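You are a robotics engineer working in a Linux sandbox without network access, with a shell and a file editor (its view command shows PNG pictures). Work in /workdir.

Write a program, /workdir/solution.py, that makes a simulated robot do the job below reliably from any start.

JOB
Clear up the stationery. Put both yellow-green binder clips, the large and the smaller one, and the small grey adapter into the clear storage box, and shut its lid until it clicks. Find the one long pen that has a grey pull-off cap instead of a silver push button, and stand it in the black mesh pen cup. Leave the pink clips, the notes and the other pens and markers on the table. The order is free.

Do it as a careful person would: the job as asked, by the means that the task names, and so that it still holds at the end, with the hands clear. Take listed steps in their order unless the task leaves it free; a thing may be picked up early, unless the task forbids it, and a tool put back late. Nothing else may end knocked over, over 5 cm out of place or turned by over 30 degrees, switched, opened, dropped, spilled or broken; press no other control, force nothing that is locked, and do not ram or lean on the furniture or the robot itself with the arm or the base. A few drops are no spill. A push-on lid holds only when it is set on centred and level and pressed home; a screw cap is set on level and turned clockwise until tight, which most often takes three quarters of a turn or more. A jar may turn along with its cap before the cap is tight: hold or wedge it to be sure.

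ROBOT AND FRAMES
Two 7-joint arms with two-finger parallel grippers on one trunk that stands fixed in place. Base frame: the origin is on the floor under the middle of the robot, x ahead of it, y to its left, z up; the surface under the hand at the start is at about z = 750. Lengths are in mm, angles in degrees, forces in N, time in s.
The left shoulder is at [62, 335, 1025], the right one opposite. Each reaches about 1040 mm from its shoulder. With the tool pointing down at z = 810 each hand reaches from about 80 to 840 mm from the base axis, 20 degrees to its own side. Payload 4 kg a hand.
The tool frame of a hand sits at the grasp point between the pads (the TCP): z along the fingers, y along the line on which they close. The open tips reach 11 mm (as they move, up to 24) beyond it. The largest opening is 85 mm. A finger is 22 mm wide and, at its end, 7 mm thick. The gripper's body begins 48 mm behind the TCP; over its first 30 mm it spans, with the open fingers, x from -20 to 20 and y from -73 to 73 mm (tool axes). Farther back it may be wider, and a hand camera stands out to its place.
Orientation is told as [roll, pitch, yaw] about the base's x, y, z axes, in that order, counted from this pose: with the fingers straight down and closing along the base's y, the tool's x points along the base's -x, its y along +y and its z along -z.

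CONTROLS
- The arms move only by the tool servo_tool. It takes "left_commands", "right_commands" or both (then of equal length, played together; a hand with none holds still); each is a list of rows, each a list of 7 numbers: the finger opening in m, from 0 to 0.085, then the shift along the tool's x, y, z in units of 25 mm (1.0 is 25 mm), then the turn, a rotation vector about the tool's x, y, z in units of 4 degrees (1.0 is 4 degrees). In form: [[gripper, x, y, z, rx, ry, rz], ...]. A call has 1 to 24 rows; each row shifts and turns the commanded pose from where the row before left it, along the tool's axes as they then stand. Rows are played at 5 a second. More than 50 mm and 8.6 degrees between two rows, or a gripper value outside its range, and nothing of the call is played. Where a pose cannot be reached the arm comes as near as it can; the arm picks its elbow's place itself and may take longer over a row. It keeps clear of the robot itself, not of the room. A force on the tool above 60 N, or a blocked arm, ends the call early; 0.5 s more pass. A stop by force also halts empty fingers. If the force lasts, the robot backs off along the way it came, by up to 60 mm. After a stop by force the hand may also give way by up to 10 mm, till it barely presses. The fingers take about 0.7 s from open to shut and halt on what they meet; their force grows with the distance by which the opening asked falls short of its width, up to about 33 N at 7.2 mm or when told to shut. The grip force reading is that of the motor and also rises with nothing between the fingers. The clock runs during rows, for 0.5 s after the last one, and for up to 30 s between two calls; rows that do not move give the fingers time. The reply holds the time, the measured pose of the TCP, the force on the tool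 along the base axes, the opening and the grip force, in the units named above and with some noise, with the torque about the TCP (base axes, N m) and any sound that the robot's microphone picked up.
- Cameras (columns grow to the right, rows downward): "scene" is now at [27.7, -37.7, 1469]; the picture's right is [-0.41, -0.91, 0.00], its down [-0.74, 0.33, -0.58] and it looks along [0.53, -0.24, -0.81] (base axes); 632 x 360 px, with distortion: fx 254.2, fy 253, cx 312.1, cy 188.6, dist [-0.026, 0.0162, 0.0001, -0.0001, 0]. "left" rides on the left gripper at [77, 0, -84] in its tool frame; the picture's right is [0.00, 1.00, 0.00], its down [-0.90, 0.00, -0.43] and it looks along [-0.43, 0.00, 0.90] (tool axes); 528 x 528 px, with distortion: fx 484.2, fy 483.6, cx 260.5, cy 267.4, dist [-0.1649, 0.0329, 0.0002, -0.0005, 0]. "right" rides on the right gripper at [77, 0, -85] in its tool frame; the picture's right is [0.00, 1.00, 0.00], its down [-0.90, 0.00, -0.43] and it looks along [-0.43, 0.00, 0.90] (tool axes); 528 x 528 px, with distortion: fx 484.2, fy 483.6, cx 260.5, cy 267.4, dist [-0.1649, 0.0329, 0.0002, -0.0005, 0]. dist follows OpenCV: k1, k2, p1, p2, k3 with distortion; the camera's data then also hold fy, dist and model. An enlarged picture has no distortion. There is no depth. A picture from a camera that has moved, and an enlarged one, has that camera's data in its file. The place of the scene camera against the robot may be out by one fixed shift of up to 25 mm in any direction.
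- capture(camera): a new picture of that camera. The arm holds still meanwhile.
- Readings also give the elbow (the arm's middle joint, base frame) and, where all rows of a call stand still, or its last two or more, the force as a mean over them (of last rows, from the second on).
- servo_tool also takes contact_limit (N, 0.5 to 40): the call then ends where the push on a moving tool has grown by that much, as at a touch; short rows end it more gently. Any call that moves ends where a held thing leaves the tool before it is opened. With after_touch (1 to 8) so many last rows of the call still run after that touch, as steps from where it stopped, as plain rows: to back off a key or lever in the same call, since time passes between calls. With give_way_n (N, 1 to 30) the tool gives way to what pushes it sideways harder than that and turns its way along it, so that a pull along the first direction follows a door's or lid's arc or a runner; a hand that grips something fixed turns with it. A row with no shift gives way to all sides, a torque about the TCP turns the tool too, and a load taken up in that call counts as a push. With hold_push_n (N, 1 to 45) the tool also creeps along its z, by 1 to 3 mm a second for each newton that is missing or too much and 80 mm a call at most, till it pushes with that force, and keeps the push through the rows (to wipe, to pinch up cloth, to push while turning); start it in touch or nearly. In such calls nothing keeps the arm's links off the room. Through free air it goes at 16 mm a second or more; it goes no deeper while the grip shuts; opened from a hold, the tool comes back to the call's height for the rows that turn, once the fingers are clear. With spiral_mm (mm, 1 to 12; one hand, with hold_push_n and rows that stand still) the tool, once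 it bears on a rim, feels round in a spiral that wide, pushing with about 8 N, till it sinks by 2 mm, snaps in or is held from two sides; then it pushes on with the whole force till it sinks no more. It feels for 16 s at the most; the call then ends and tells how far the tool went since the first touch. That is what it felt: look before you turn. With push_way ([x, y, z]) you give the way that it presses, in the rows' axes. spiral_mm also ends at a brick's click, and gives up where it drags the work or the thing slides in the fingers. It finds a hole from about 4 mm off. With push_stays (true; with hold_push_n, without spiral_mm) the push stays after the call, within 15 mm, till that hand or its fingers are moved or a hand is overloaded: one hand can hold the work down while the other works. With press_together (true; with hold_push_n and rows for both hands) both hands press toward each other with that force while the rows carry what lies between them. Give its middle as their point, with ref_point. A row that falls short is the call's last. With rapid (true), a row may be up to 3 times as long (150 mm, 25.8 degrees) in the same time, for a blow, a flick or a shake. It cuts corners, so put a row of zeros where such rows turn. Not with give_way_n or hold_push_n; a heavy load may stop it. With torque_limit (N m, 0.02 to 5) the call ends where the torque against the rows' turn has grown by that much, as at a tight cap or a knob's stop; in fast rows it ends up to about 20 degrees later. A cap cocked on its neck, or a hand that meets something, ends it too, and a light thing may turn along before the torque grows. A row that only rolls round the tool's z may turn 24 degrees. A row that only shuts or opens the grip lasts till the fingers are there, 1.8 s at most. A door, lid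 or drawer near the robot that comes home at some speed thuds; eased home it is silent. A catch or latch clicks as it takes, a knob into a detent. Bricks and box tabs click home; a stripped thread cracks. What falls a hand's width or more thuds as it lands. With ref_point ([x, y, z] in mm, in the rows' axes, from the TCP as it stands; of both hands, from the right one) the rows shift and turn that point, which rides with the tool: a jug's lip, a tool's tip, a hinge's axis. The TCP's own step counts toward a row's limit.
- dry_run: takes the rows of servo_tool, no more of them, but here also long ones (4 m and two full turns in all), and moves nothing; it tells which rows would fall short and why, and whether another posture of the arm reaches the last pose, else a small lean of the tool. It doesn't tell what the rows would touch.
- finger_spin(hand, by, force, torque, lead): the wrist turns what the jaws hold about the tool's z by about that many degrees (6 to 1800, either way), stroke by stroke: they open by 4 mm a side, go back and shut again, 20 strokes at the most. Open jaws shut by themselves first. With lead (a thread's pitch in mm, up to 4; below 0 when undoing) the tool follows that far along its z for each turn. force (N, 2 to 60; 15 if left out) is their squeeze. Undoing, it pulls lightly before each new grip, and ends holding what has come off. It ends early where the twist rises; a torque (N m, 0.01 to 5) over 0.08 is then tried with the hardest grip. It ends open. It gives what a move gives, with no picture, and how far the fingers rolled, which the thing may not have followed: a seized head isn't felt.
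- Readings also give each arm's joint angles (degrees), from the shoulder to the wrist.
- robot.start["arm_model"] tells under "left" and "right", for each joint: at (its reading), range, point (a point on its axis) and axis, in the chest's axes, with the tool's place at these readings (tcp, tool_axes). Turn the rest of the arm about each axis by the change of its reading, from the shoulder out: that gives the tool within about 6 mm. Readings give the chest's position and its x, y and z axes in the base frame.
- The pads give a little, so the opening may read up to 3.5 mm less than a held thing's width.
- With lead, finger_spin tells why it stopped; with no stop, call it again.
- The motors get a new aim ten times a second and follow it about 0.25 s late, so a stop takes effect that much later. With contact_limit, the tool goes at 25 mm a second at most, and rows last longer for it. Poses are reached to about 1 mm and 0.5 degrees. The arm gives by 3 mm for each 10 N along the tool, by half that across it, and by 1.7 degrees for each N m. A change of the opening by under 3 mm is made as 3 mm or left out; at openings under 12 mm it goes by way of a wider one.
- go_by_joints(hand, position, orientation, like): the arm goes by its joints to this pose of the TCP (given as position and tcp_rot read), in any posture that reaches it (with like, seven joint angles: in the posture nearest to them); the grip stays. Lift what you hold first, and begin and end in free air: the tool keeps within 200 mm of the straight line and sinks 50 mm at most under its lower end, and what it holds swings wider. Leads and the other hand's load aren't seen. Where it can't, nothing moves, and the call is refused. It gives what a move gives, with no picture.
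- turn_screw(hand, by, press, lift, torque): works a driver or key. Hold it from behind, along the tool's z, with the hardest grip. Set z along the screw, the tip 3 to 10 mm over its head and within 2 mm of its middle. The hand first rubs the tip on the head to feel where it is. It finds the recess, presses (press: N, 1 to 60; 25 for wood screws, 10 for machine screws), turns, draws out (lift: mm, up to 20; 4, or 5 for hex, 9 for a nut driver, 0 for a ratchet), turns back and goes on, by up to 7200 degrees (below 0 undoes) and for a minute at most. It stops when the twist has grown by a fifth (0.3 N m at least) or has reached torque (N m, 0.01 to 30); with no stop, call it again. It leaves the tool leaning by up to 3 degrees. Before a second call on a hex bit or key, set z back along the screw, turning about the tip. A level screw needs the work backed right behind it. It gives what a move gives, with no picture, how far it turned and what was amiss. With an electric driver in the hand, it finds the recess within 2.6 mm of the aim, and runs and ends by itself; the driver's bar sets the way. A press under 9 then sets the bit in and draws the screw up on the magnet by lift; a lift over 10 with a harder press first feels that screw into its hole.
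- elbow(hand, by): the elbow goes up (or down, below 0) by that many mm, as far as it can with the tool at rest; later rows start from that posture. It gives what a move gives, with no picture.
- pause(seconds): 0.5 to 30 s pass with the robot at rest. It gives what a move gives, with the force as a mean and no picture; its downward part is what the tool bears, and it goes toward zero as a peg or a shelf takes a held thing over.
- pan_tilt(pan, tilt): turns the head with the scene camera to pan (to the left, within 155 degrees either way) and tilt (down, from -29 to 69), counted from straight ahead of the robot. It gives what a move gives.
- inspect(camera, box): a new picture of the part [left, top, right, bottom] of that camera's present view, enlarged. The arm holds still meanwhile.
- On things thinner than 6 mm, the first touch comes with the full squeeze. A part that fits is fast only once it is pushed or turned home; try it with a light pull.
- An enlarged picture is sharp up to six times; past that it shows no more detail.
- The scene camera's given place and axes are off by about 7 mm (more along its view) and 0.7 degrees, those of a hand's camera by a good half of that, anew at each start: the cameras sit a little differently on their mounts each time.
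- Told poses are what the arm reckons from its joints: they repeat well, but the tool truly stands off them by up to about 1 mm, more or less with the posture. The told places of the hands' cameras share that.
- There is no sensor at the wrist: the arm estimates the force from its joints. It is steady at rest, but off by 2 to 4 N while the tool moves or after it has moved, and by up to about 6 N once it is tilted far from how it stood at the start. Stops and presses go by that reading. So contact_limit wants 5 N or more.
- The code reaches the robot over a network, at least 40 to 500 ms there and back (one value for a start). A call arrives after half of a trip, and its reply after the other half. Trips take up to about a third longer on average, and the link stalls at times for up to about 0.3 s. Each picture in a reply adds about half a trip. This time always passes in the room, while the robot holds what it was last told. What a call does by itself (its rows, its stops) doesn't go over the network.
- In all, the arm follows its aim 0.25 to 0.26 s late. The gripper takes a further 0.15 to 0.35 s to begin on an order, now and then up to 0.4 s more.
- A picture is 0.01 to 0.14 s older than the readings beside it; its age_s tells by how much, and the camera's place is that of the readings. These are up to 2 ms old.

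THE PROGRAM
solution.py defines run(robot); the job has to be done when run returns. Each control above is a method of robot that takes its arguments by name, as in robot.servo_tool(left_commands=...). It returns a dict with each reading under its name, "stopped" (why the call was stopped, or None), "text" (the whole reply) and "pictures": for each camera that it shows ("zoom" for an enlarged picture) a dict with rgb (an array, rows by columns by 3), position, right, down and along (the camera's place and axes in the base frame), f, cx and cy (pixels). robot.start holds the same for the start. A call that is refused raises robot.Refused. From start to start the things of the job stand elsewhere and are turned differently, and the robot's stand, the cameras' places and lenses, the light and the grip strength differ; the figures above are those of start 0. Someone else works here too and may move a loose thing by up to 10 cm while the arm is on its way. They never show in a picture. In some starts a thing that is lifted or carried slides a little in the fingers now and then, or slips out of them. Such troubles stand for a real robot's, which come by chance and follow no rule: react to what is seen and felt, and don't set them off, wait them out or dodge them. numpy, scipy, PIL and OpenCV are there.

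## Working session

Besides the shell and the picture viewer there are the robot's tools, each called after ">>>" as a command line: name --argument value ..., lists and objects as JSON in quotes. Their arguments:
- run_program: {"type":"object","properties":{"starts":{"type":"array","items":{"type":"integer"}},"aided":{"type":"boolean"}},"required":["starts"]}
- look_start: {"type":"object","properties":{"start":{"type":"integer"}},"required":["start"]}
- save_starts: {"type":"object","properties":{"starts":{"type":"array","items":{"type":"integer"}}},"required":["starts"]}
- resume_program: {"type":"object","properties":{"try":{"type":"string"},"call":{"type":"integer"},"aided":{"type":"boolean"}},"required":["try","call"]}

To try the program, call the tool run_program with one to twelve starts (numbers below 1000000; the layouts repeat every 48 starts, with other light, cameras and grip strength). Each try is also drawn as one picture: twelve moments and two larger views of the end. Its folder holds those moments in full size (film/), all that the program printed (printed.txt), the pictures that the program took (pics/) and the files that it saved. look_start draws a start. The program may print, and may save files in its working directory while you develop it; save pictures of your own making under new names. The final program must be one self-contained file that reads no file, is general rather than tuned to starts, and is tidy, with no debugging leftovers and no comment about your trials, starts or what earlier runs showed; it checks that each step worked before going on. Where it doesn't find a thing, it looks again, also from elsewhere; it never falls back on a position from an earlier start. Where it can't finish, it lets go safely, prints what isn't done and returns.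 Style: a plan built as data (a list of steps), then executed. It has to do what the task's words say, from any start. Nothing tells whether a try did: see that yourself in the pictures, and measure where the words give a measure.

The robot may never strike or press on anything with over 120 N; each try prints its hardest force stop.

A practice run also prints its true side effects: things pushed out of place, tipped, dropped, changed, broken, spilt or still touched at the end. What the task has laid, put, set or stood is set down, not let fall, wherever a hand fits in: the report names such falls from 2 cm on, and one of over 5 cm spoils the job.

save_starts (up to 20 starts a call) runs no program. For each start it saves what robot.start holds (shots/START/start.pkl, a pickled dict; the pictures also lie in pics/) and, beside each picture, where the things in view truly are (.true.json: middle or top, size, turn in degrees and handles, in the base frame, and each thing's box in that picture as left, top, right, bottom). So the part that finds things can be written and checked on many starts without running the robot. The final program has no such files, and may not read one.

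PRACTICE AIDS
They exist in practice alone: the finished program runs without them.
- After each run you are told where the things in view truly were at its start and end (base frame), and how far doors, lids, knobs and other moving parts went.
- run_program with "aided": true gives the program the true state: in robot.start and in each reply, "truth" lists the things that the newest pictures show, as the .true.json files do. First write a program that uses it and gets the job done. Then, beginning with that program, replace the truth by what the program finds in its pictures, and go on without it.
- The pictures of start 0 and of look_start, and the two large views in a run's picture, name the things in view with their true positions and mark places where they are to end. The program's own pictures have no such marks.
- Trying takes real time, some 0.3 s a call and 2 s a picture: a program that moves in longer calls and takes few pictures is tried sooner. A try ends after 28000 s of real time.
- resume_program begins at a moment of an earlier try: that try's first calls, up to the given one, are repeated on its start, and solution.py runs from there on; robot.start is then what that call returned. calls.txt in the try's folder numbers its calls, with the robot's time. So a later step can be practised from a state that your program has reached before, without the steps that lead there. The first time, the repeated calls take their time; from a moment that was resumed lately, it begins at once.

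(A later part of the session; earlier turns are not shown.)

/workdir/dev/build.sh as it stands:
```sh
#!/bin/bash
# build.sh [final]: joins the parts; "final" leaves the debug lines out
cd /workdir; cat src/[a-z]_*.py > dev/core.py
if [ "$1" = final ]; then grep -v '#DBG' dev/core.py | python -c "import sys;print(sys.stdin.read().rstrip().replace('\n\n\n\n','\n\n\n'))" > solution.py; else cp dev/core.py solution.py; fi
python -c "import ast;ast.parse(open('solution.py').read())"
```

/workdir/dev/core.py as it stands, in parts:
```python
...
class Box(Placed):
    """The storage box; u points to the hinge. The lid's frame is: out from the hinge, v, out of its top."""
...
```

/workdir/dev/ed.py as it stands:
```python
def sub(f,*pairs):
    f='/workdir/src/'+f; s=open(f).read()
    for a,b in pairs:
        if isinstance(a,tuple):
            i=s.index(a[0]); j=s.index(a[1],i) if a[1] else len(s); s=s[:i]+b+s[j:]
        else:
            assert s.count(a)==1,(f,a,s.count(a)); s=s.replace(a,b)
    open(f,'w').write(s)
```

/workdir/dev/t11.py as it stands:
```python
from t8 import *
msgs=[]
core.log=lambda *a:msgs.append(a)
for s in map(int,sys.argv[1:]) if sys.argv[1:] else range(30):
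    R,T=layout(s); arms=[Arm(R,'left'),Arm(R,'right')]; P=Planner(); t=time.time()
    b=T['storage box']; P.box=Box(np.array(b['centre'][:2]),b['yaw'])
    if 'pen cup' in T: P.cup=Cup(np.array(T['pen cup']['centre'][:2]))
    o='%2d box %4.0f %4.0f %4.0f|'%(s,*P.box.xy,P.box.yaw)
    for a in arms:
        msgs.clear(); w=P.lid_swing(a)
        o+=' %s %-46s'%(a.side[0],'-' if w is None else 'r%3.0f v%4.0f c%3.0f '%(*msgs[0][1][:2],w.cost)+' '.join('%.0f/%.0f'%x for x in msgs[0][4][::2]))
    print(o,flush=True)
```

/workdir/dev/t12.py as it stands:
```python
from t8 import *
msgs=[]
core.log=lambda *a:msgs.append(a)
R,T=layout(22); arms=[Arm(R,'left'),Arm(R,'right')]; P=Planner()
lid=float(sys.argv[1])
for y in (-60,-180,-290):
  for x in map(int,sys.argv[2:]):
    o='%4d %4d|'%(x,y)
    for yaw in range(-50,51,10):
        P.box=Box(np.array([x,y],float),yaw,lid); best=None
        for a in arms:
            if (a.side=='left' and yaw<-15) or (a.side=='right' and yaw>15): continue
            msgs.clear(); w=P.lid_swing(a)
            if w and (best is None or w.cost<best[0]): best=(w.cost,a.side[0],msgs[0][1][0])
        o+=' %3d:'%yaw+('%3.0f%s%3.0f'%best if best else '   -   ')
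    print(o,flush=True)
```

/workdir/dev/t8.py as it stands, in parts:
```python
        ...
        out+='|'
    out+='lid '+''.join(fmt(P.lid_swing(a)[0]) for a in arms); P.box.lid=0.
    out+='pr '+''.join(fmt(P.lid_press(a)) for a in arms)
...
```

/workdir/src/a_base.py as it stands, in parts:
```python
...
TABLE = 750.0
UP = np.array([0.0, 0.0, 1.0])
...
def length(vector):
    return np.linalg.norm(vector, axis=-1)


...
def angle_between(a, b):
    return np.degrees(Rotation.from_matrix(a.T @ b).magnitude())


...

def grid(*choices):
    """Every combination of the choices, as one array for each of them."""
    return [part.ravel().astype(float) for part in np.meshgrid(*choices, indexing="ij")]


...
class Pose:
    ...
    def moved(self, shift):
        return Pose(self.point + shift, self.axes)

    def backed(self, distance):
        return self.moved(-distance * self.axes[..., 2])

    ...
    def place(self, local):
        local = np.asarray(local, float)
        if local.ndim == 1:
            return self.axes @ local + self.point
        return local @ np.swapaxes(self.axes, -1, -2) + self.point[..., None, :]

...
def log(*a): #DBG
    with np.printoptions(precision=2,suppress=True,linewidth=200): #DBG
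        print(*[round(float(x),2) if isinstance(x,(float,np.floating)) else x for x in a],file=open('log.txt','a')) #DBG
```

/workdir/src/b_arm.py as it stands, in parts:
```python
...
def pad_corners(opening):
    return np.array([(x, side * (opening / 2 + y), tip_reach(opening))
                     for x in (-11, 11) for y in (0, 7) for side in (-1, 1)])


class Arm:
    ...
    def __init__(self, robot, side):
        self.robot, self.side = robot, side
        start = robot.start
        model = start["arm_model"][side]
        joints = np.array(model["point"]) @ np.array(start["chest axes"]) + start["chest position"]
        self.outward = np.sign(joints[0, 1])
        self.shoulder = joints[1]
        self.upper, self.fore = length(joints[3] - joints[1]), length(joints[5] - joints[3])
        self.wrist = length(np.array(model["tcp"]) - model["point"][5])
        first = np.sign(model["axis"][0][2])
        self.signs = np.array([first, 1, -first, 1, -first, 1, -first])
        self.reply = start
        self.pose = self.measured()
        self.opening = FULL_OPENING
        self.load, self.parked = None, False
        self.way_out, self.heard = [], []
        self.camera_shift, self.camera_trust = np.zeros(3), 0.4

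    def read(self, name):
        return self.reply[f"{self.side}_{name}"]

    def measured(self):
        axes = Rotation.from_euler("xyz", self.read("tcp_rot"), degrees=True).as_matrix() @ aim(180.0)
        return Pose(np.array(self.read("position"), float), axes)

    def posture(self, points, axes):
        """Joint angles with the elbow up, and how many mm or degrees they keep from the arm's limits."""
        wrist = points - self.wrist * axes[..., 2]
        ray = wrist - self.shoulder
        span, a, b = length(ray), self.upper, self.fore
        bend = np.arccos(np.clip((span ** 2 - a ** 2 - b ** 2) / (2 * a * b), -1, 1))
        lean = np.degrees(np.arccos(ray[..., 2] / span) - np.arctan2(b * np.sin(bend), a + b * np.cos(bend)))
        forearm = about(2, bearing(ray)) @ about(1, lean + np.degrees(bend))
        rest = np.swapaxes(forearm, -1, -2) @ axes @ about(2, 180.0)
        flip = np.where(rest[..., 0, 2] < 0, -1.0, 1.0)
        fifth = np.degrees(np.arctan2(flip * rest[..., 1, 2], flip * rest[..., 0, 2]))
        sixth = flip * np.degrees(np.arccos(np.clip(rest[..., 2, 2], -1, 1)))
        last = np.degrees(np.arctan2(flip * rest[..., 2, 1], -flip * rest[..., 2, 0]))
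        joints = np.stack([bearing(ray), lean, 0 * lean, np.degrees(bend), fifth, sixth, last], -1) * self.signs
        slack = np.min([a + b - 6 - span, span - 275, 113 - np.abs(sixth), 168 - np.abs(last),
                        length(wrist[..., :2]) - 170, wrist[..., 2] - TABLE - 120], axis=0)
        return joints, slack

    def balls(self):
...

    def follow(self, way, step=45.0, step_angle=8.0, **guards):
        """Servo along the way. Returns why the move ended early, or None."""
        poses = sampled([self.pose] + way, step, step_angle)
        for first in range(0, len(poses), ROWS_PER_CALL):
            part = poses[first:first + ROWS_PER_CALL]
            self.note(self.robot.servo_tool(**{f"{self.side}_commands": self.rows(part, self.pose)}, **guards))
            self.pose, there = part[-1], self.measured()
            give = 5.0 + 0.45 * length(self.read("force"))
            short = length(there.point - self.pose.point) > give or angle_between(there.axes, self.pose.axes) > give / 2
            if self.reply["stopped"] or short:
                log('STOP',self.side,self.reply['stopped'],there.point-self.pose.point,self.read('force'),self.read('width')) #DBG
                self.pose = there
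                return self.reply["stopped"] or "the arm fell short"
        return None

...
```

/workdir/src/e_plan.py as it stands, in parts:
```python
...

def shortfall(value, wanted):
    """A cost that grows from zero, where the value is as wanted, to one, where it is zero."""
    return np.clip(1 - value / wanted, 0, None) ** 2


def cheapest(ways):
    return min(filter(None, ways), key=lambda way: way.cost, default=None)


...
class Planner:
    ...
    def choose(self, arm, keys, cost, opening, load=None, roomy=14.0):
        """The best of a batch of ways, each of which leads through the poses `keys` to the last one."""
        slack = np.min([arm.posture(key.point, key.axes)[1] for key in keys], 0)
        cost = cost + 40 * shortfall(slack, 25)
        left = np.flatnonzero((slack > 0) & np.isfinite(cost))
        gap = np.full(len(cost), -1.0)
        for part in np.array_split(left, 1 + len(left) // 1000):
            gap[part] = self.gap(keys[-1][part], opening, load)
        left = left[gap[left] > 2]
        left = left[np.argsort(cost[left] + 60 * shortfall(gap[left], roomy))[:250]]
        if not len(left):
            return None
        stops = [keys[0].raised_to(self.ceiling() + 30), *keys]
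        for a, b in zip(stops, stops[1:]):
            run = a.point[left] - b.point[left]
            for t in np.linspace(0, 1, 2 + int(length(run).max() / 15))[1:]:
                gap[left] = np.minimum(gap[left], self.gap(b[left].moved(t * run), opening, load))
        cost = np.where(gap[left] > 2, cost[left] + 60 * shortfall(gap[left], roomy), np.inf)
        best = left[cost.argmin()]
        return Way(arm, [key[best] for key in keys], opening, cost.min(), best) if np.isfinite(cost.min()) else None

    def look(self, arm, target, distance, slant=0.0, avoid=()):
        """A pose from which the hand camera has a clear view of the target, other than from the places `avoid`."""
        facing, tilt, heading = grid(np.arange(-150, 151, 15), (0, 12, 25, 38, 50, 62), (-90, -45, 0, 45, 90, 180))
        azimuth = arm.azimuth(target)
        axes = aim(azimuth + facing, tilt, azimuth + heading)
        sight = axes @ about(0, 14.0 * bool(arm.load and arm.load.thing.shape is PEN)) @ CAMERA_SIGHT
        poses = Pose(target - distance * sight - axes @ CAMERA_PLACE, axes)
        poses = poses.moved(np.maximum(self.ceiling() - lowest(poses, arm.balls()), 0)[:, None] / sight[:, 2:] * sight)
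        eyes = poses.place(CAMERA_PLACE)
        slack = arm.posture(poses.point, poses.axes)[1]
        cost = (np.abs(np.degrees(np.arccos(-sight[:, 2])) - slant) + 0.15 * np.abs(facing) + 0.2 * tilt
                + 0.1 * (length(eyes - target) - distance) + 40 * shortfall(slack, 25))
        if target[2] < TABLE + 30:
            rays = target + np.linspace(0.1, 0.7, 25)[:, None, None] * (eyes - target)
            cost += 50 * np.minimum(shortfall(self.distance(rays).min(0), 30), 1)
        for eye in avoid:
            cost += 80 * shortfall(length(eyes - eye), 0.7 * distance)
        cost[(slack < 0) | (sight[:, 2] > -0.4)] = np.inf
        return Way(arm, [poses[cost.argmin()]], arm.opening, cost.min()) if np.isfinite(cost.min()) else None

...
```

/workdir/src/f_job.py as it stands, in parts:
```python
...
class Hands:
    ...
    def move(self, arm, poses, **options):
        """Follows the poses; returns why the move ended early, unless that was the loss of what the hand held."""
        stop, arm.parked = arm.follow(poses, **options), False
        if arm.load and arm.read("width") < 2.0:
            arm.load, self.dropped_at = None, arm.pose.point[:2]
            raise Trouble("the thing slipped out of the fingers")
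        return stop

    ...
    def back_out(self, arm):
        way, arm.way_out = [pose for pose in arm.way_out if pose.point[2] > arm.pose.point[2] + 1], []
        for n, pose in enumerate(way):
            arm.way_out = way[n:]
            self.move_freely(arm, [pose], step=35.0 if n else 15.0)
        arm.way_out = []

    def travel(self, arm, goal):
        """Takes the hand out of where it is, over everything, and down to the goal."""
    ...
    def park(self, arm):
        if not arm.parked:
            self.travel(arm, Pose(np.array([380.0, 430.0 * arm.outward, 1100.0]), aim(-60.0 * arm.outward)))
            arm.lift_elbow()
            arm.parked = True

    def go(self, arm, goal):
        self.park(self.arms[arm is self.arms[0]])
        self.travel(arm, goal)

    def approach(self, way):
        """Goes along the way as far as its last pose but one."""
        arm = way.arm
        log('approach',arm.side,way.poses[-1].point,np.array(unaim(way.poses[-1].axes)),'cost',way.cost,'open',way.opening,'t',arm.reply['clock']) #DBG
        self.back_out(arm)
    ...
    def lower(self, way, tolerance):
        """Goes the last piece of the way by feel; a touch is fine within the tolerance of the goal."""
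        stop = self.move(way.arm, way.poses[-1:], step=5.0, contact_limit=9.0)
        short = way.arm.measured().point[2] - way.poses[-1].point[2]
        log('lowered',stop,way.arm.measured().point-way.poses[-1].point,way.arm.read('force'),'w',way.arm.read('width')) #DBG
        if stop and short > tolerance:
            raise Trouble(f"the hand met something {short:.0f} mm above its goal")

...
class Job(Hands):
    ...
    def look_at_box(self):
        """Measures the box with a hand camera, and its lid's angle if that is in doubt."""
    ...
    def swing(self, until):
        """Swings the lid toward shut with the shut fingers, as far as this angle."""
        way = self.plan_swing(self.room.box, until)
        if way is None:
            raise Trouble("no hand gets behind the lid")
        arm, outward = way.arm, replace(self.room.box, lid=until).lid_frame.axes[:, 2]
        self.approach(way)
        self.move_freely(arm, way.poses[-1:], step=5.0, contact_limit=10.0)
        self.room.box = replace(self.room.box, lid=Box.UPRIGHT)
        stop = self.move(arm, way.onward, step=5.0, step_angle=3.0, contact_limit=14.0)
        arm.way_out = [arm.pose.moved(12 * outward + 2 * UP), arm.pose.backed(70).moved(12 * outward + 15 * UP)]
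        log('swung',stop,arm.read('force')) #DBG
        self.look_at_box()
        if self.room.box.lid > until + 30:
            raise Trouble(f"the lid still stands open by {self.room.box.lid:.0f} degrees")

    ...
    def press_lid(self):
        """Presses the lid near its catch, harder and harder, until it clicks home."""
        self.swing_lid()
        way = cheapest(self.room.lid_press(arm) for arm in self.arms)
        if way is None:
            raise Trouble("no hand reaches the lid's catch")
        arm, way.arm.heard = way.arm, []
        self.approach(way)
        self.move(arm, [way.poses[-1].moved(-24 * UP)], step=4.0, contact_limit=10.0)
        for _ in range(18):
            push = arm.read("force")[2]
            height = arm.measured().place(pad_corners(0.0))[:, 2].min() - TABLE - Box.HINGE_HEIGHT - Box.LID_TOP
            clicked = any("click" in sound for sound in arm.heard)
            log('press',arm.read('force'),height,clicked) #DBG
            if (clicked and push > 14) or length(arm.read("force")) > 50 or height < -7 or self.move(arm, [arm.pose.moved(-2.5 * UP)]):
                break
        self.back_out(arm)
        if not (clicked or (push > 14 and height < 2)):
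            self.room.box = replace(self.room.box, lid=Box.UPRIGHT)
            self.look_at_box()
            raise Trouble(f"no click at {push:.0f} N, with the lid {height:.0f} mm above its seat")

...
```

```bash
cd /workdir && grep -h "^lowered" runs/011_*/log.txt | sed 's/  */ /g' | cut -c1-60,150-260 | head -40; grep -h "^corrected\|^grip" runs/011_*/log.txt | sed 's/  */ /g' | paste - - | cut -c1-120; grep -h "^press\|^HEARD" runs/011_start1/log.txt; grep -c "cannot follow" runs/011*/log.txt;  grep -h "elbow sunk" runs/011*/log.txt | head
```

```text
lowered None [ 0.51 -0.02 -0.17] [0.6, 0.3, 0.7] w 41.3
lowered None [ 0.56 0.38 -0.47] [0.7, -1.9, 0.0] w 24.8
lowered None [ 0.17 -0.2 -1.23] [-1.3, 0.8, 0.2] w 48.1
lowered None [ 0.27 0.05 -2.01] [-0.4, 1.5, 1.7] w 32.1
lowered None [-0.17 -0.64 -1.79] [0.5, 0.8, 1.6] w 34.0
lowered None [ 0.68 0.19 -1.69] [0.1, -0.3, 1.1] w 18.1
lowered None [ 0.17 -1.66 0.85] [-0.4, -0.9, 1.3] w 28.1
lowered None [ 0.61 -0.88 -0.21] [0.6, 2.9, -0.5] w 10.5
lowered None [ 0.11 -0.55 -1.03] [-1.8, 1.9, 0.6] w 48.4
lowered None [ 0.04 -0.54 -1.13] [1.0, 0.3, -0.7] w 32.0
lowered None [-0.41 -0.88 -0.67] [0.4, 0.6, -0.3] w 41.0
lowered None [ 0.7 -0.73 -0.37] [0.9, -1.5, 3.5] w 25.0
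lowered None [-0.45 -0.82 -1.09] [-0.9, -0.5, -1.7] w 33.9
lowered None [ 0.41 -0.77 -1.79] [1.8, 0.7, -0.4] w 17.9
lowered None [-0.7 -0.2 -0.18] [-0.6, 0.6, -0.7] w 48.5
lowered None [ 0.18 0.74 -0.16] [0.0, 0.7, 0.2] w 31.9
lowered None [ 0.93 0.21 -0.27] [-0.8, 0.6, 1.5] w 41.2
lowered None [ 1.01 0.29 -0.51] [0.2, 0.9, -0.2] w 25.3
lowered None [ 0.55 0.05 -0.89] [-1.3, 0.5, -1.0] w 34.0
lowered None [ 0.01 0.64 -1.24] [-2.0, 0.1, 0.6] w 18.1
lowered None [ 0.78 0.99 -2.36] [-0.8, 0.3, -0.5] w 35.9
lowered None [ 0.25 0.73 -0.99] [-1.0, 0.2, 0.8] w 35.9
lowered None [0.9 0.21 1.87] [-0.7, 0.0, 2.2] w 28.9
lowered None [-0.25 0.28 1.81] [0.0, 0.5, 0.4] w 10.4
lowered None [-0.17 0.34 -0.47] [-1.5, -1.6, 1.5] w 41.2
lowered None [-0.47 0.8 0.23] [-0.2, -1.4, 0.4] w 25.1
lowered None [-0.77 0.96 -0.47] [0.4, -1.1, 0.6] w 48.4
lowered None [0.17 0.2 0.48] [-2.7, -0.2, -1.2] w 31.9
lowered None [0.06 0.63 0.21] [-1.0, -0.6, 2.3] w 34.1
lowered None [0.91 0.85 1.82] [-1.2, -0.4, 3.1] w 18.0
lowered None [-0.11 -0.37 0.07] [-1.2, 0.0, -0.6] w 27.6
lowered None [-0.2 0.16 -0.39] [-3.3, 0.3, -0.3] w 10.5
corrected [ 0.95 -1.48] 0.0	grip 25.1 of 25 26.1 [0.3, 0.5, 1.2]
corrected [ 1.19 -0.6 ] -3.0	grip 32.1 of 32 25.8 [-1.4, 0.8, 0.3]
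corrected [1.07 1.02] 0.21	grip 18.1 of 18 25.8 [0.4, 0.6, 1.5]
grip 10.5 of 12 25.9 [-0.4, -1.0, 1.5]	corrected [ 0.09 -0.92] 0.0
grip 32.0 of 32 28.2 [-1.5, 2.0, 0.6]	corrected [ 0.57 -0.04] 0.0
grip 25.0 of 25 27.8 [0.4, 0.7, 0.0]	corrected [ 0.57 -1.57] 0.0
grip 17.9 of 18 27.6 [-0.9, -0.4, -1.4]	corrected [0.63 1.04] 0.0
grip 31.9 of 32 29.6 [0.5, 0.9, 0.3]	corrected [-0.49 0.34] 3.0
grip 25.3 of 25 29.5 [-0.2, 0.3, 1.6]	corrected [-0.6 0.6] 0.0
grip 18.1 of 18 30.1 [-1.1, 0.5, -0.9]	corrected [ 0.6 -0.7] 0.0
grip 10.4 of 12 29.9 [-0.6, 0.1, 2.4]	corrected [ 2.17 -1.15] 3.0
grip 25.1 of 25 25.2 [-1.2, -1.2, 1.3]	corrected [0.57 0.11] 0.0
grip 31.9 of 32 24.9 [0.4, -0.5, 0.1]	corrected [0.94 0.33] -0.0
grip 18.0 of 18 25.0 [-1.3, -0.6, 2.4]	corrected [0. 1.1] 0.0
grip 10.5 of 12 24.5 [-2.7, 0.4, 3.7]	
HEARD click 231.2
press [-0.3, 1.0, 2.6] -0.37 True
press [-1.4, -0.7, 5.2] -0.36 True
press [-2.7, -0.3, 8.0] -0.34 True
press [-3.6, -0.4, 10.8] -0.46 True
press [-4.7, -0.9, 14.8] -0.47 True
runs/011_start1/log.txt:0
runs/011_start16/log.txt:4
runs/011_start22/log.txt:0
runs/011_start25/log.txt:0
```

View /workdir/runs/011_start16/film.png

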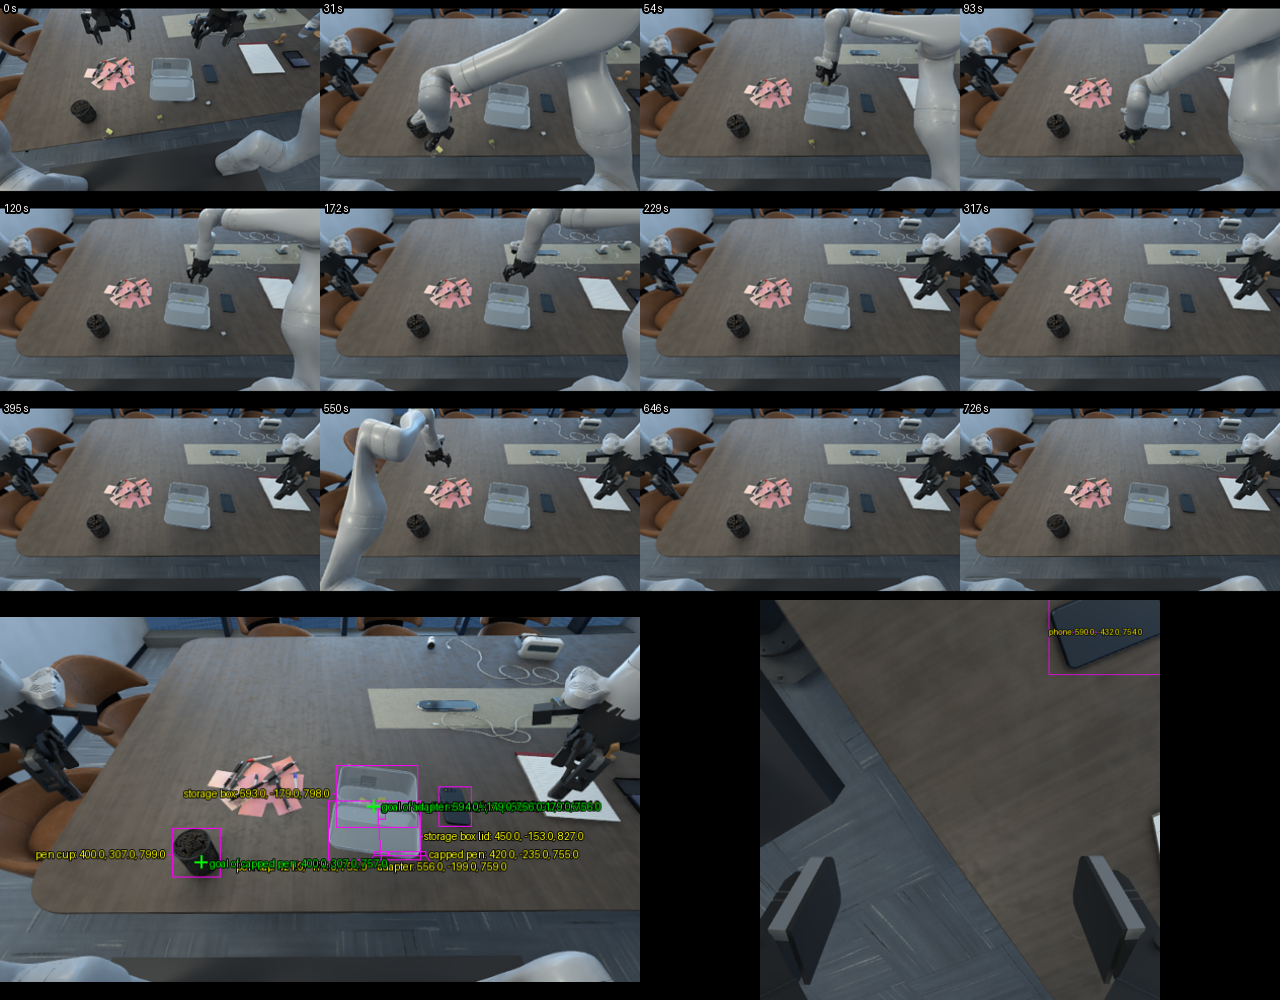

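```bash
cd /workdir/dev && cat > e1.py <<'E'
from ed import sub
sub('b_arm.py',
("        self.way_out, self.heard = [], []\n","        self.way_out, self.heard, self.missed = [], [], []\n"),
('''        slack = np.min([a + b - 6 - span, span - 275, 113 - np.abs(sixth), 168 - np.abs(last),
                        length(wrist[..., :2]) - 170, wrist[..., 2] - TABLE - 120], axis=0)
        return joints, slack
''','''        past_trunk = np.min([length((self.shoulder + t * ray)[..., :2]) for t in (0.4, 0.55, 0.7, 0.85, 1.0)], 0)
        slack = np.min([a + b - 6 - span, span - 275, 113 - np.abs(sixth), 168 - np.abs(last),
                        past_trunk - 170, wrist[..., 2] - TABLE - 120], axis=0)
        return joints, slack

    def reluctance(self, poses):
        """A cost for poses like those that the arm has failed to get to."""
        wrists = poses.backed(self.wrist).point
        return sum(80 * shortfall(length(wrists - pose.backed(self.wrist).point), 220) for pose in self.missed)
'''),
('''    def follow(self, way, step=45.0, step_angle=8.0, **guards):''','''    def follow(self, way, step=45.0, step_angle=8.0, give=5.0, **guards):'''),
('''            give = 5.0 + 0.45 * length(self.read("force"))
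            short = length(there.point - self.pose.point) > give or angle_between(there.axes, self.pose.axes) > give / 2
''','''            off = max(length(there.point - self.pose.point), 2 * angle_between(there.axes, self.pose.axes))
            short = off > give + 0.8 * length(self.read("force"))
'''),
("log('STOP',self.side,self.reply['stopped'],","log('STOP',self.side,str(self.reply['stopped'])[:90],"),
)
sub('a_base.py',('''def grid(*choices):''','''def shortfall(value, wanted):
    """A cost that grows from zero, where the value is as wanted, to one, where it is zero."""
    return np.clip(1 - value / wanted, 0, None) ** 2


def grid(*choices):'''))
sub('e_plan.py',(("def shortfall(","def cheapest"),""),
("        cost = cost + 40 * shortfall(slack, 25)\n","        cost = cost + 40 * shortfall(slack, 25) + arm.reluctance(keys[0])\n"),
("+ 0.1 * (length(eyes - target) - distance) + 40 * shortfall(slack, 25))","+ 0.1 * (length(eyes - target) - distance) + 40 * shortfall(slack, 25) + arm.reluctance(poses))"),
)
sub('f_job.py',
('''        self.park(self.arms[arm is self.arms[0]])
        self.travel(arm, goal)
''','''        self.park(self.arms[arm is self.arms[0]])
        try:
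            self.travel(arm, goal)
        except Trouble:
            arm.missed.append(goal)
            raise
'''),
('''        stop = self.move(way.arm, way.poses[-1:], step=5.0, contact_limit=9.0)
''','''        way.arm.pose = way.arm.measured()
        stop = self.move(way.arm, way.poses[-1:], step=5.0, contact_limit=9.0)
'''),
(('''        for _ in range(18):
            push''','''            self.room.box = replace(self.room.box, lid=Box.UPRIGHT)
            self.look_at_box()'''),'''        touch = arm.pose
        for _ in range(24):
            push = length(arm.read("force"))
            height = arm.measured().place(pad_corners(0.0))[:, 2].min() - TABLE - Box.HINGE_HEIGHT - Box.LID_TOP
            home = -5 < height < 2.5 and (push > 18 or any("click" in sound for sound in arm.heard))
            log('press',arm.read('force'),height,home) #DBG
            if home or push > 48 or height < -7 or self.move(arm, [arm.pose.moved(-3.5 * UP)], give=90.0):
                break
        self.move(arm, [touch.moved(10 * UP)], step=10.0)
        self.back_out(arm)
        if not home:
'''),
)
E
python e1.py && ./build.sh && python t11.py 16 26 14 17 && python t8.py 16 1 17 26
```

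```text
Traceback (most recent call last):
  File "/workdir/dev/t11.py", line 10, in <module>
    msgs.clear(); w=P.lid_swing(a)
                    ~~~~~~~~~~~^^^
TypeError: Planner.lid_swing() missing 1 required positional argument: 'until'
```

```bash
cd /workdir/dev && sed -i 's/P.lid_swing(a)\[0\]/P.lid_swing(a,25.)/; s/P.lid_swing(a)/P.lid_swing(a,25.)/' t8.py t11.py t12.py && python t11.py 16 26 14 17 && python t8.py 16 1 17 26
cat > sumry.sh <<'E'
#!/bin/bash
# sumry.sh PREFIX : troubles and truth changes
for d in /workdir/runs/$1_*; do echo "#### $(basename $d)"; sed -e 's/np.float64//g; s/array//g; s/  */ /g' $d/log.txt | grep -E "TROUBLE|cannot follow|elbow sunk|^STOP|^drag|HEARD" | grep -v "HEARD click\|changed by as much" | cut -c1-${W:-170} | head -${N:-14}; done
E
chmod +x sumry.sh
```

```text
Traceback (most recent call last):
  File "/workdir/dev/t11.py", line 11, in <module>
    o+=' %s %-46s'%(a.side[0],'-' if w is None else 'r%3.0f v%4.0f c%3.0f '%(*msgs[0][1][:2],w.cost)+' '.join('%.0f/%.0f'%x for x in msgs[0][4][::2]))
                                                                                                     ~~~~~~~~^^^^^^^^^^^^^^^^^^^^^^^^^^^^^^^^^^^^^^^^
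  File "/workdir/dev/t11.py", line 11, in <genexpr>
    o+=' %s %-46s'%(a.side[0],'-' if w is None else 'r%3.0f v%4.0f c%3.0f '%(*msgs[0][1][:2],w.cost)+' '.join('%.0f/%.0f'%x for x in msgs[0][4][::2]))
                                                                                                              ~~~~~~~~~~~^~
TypeError: must be real number, not list
```

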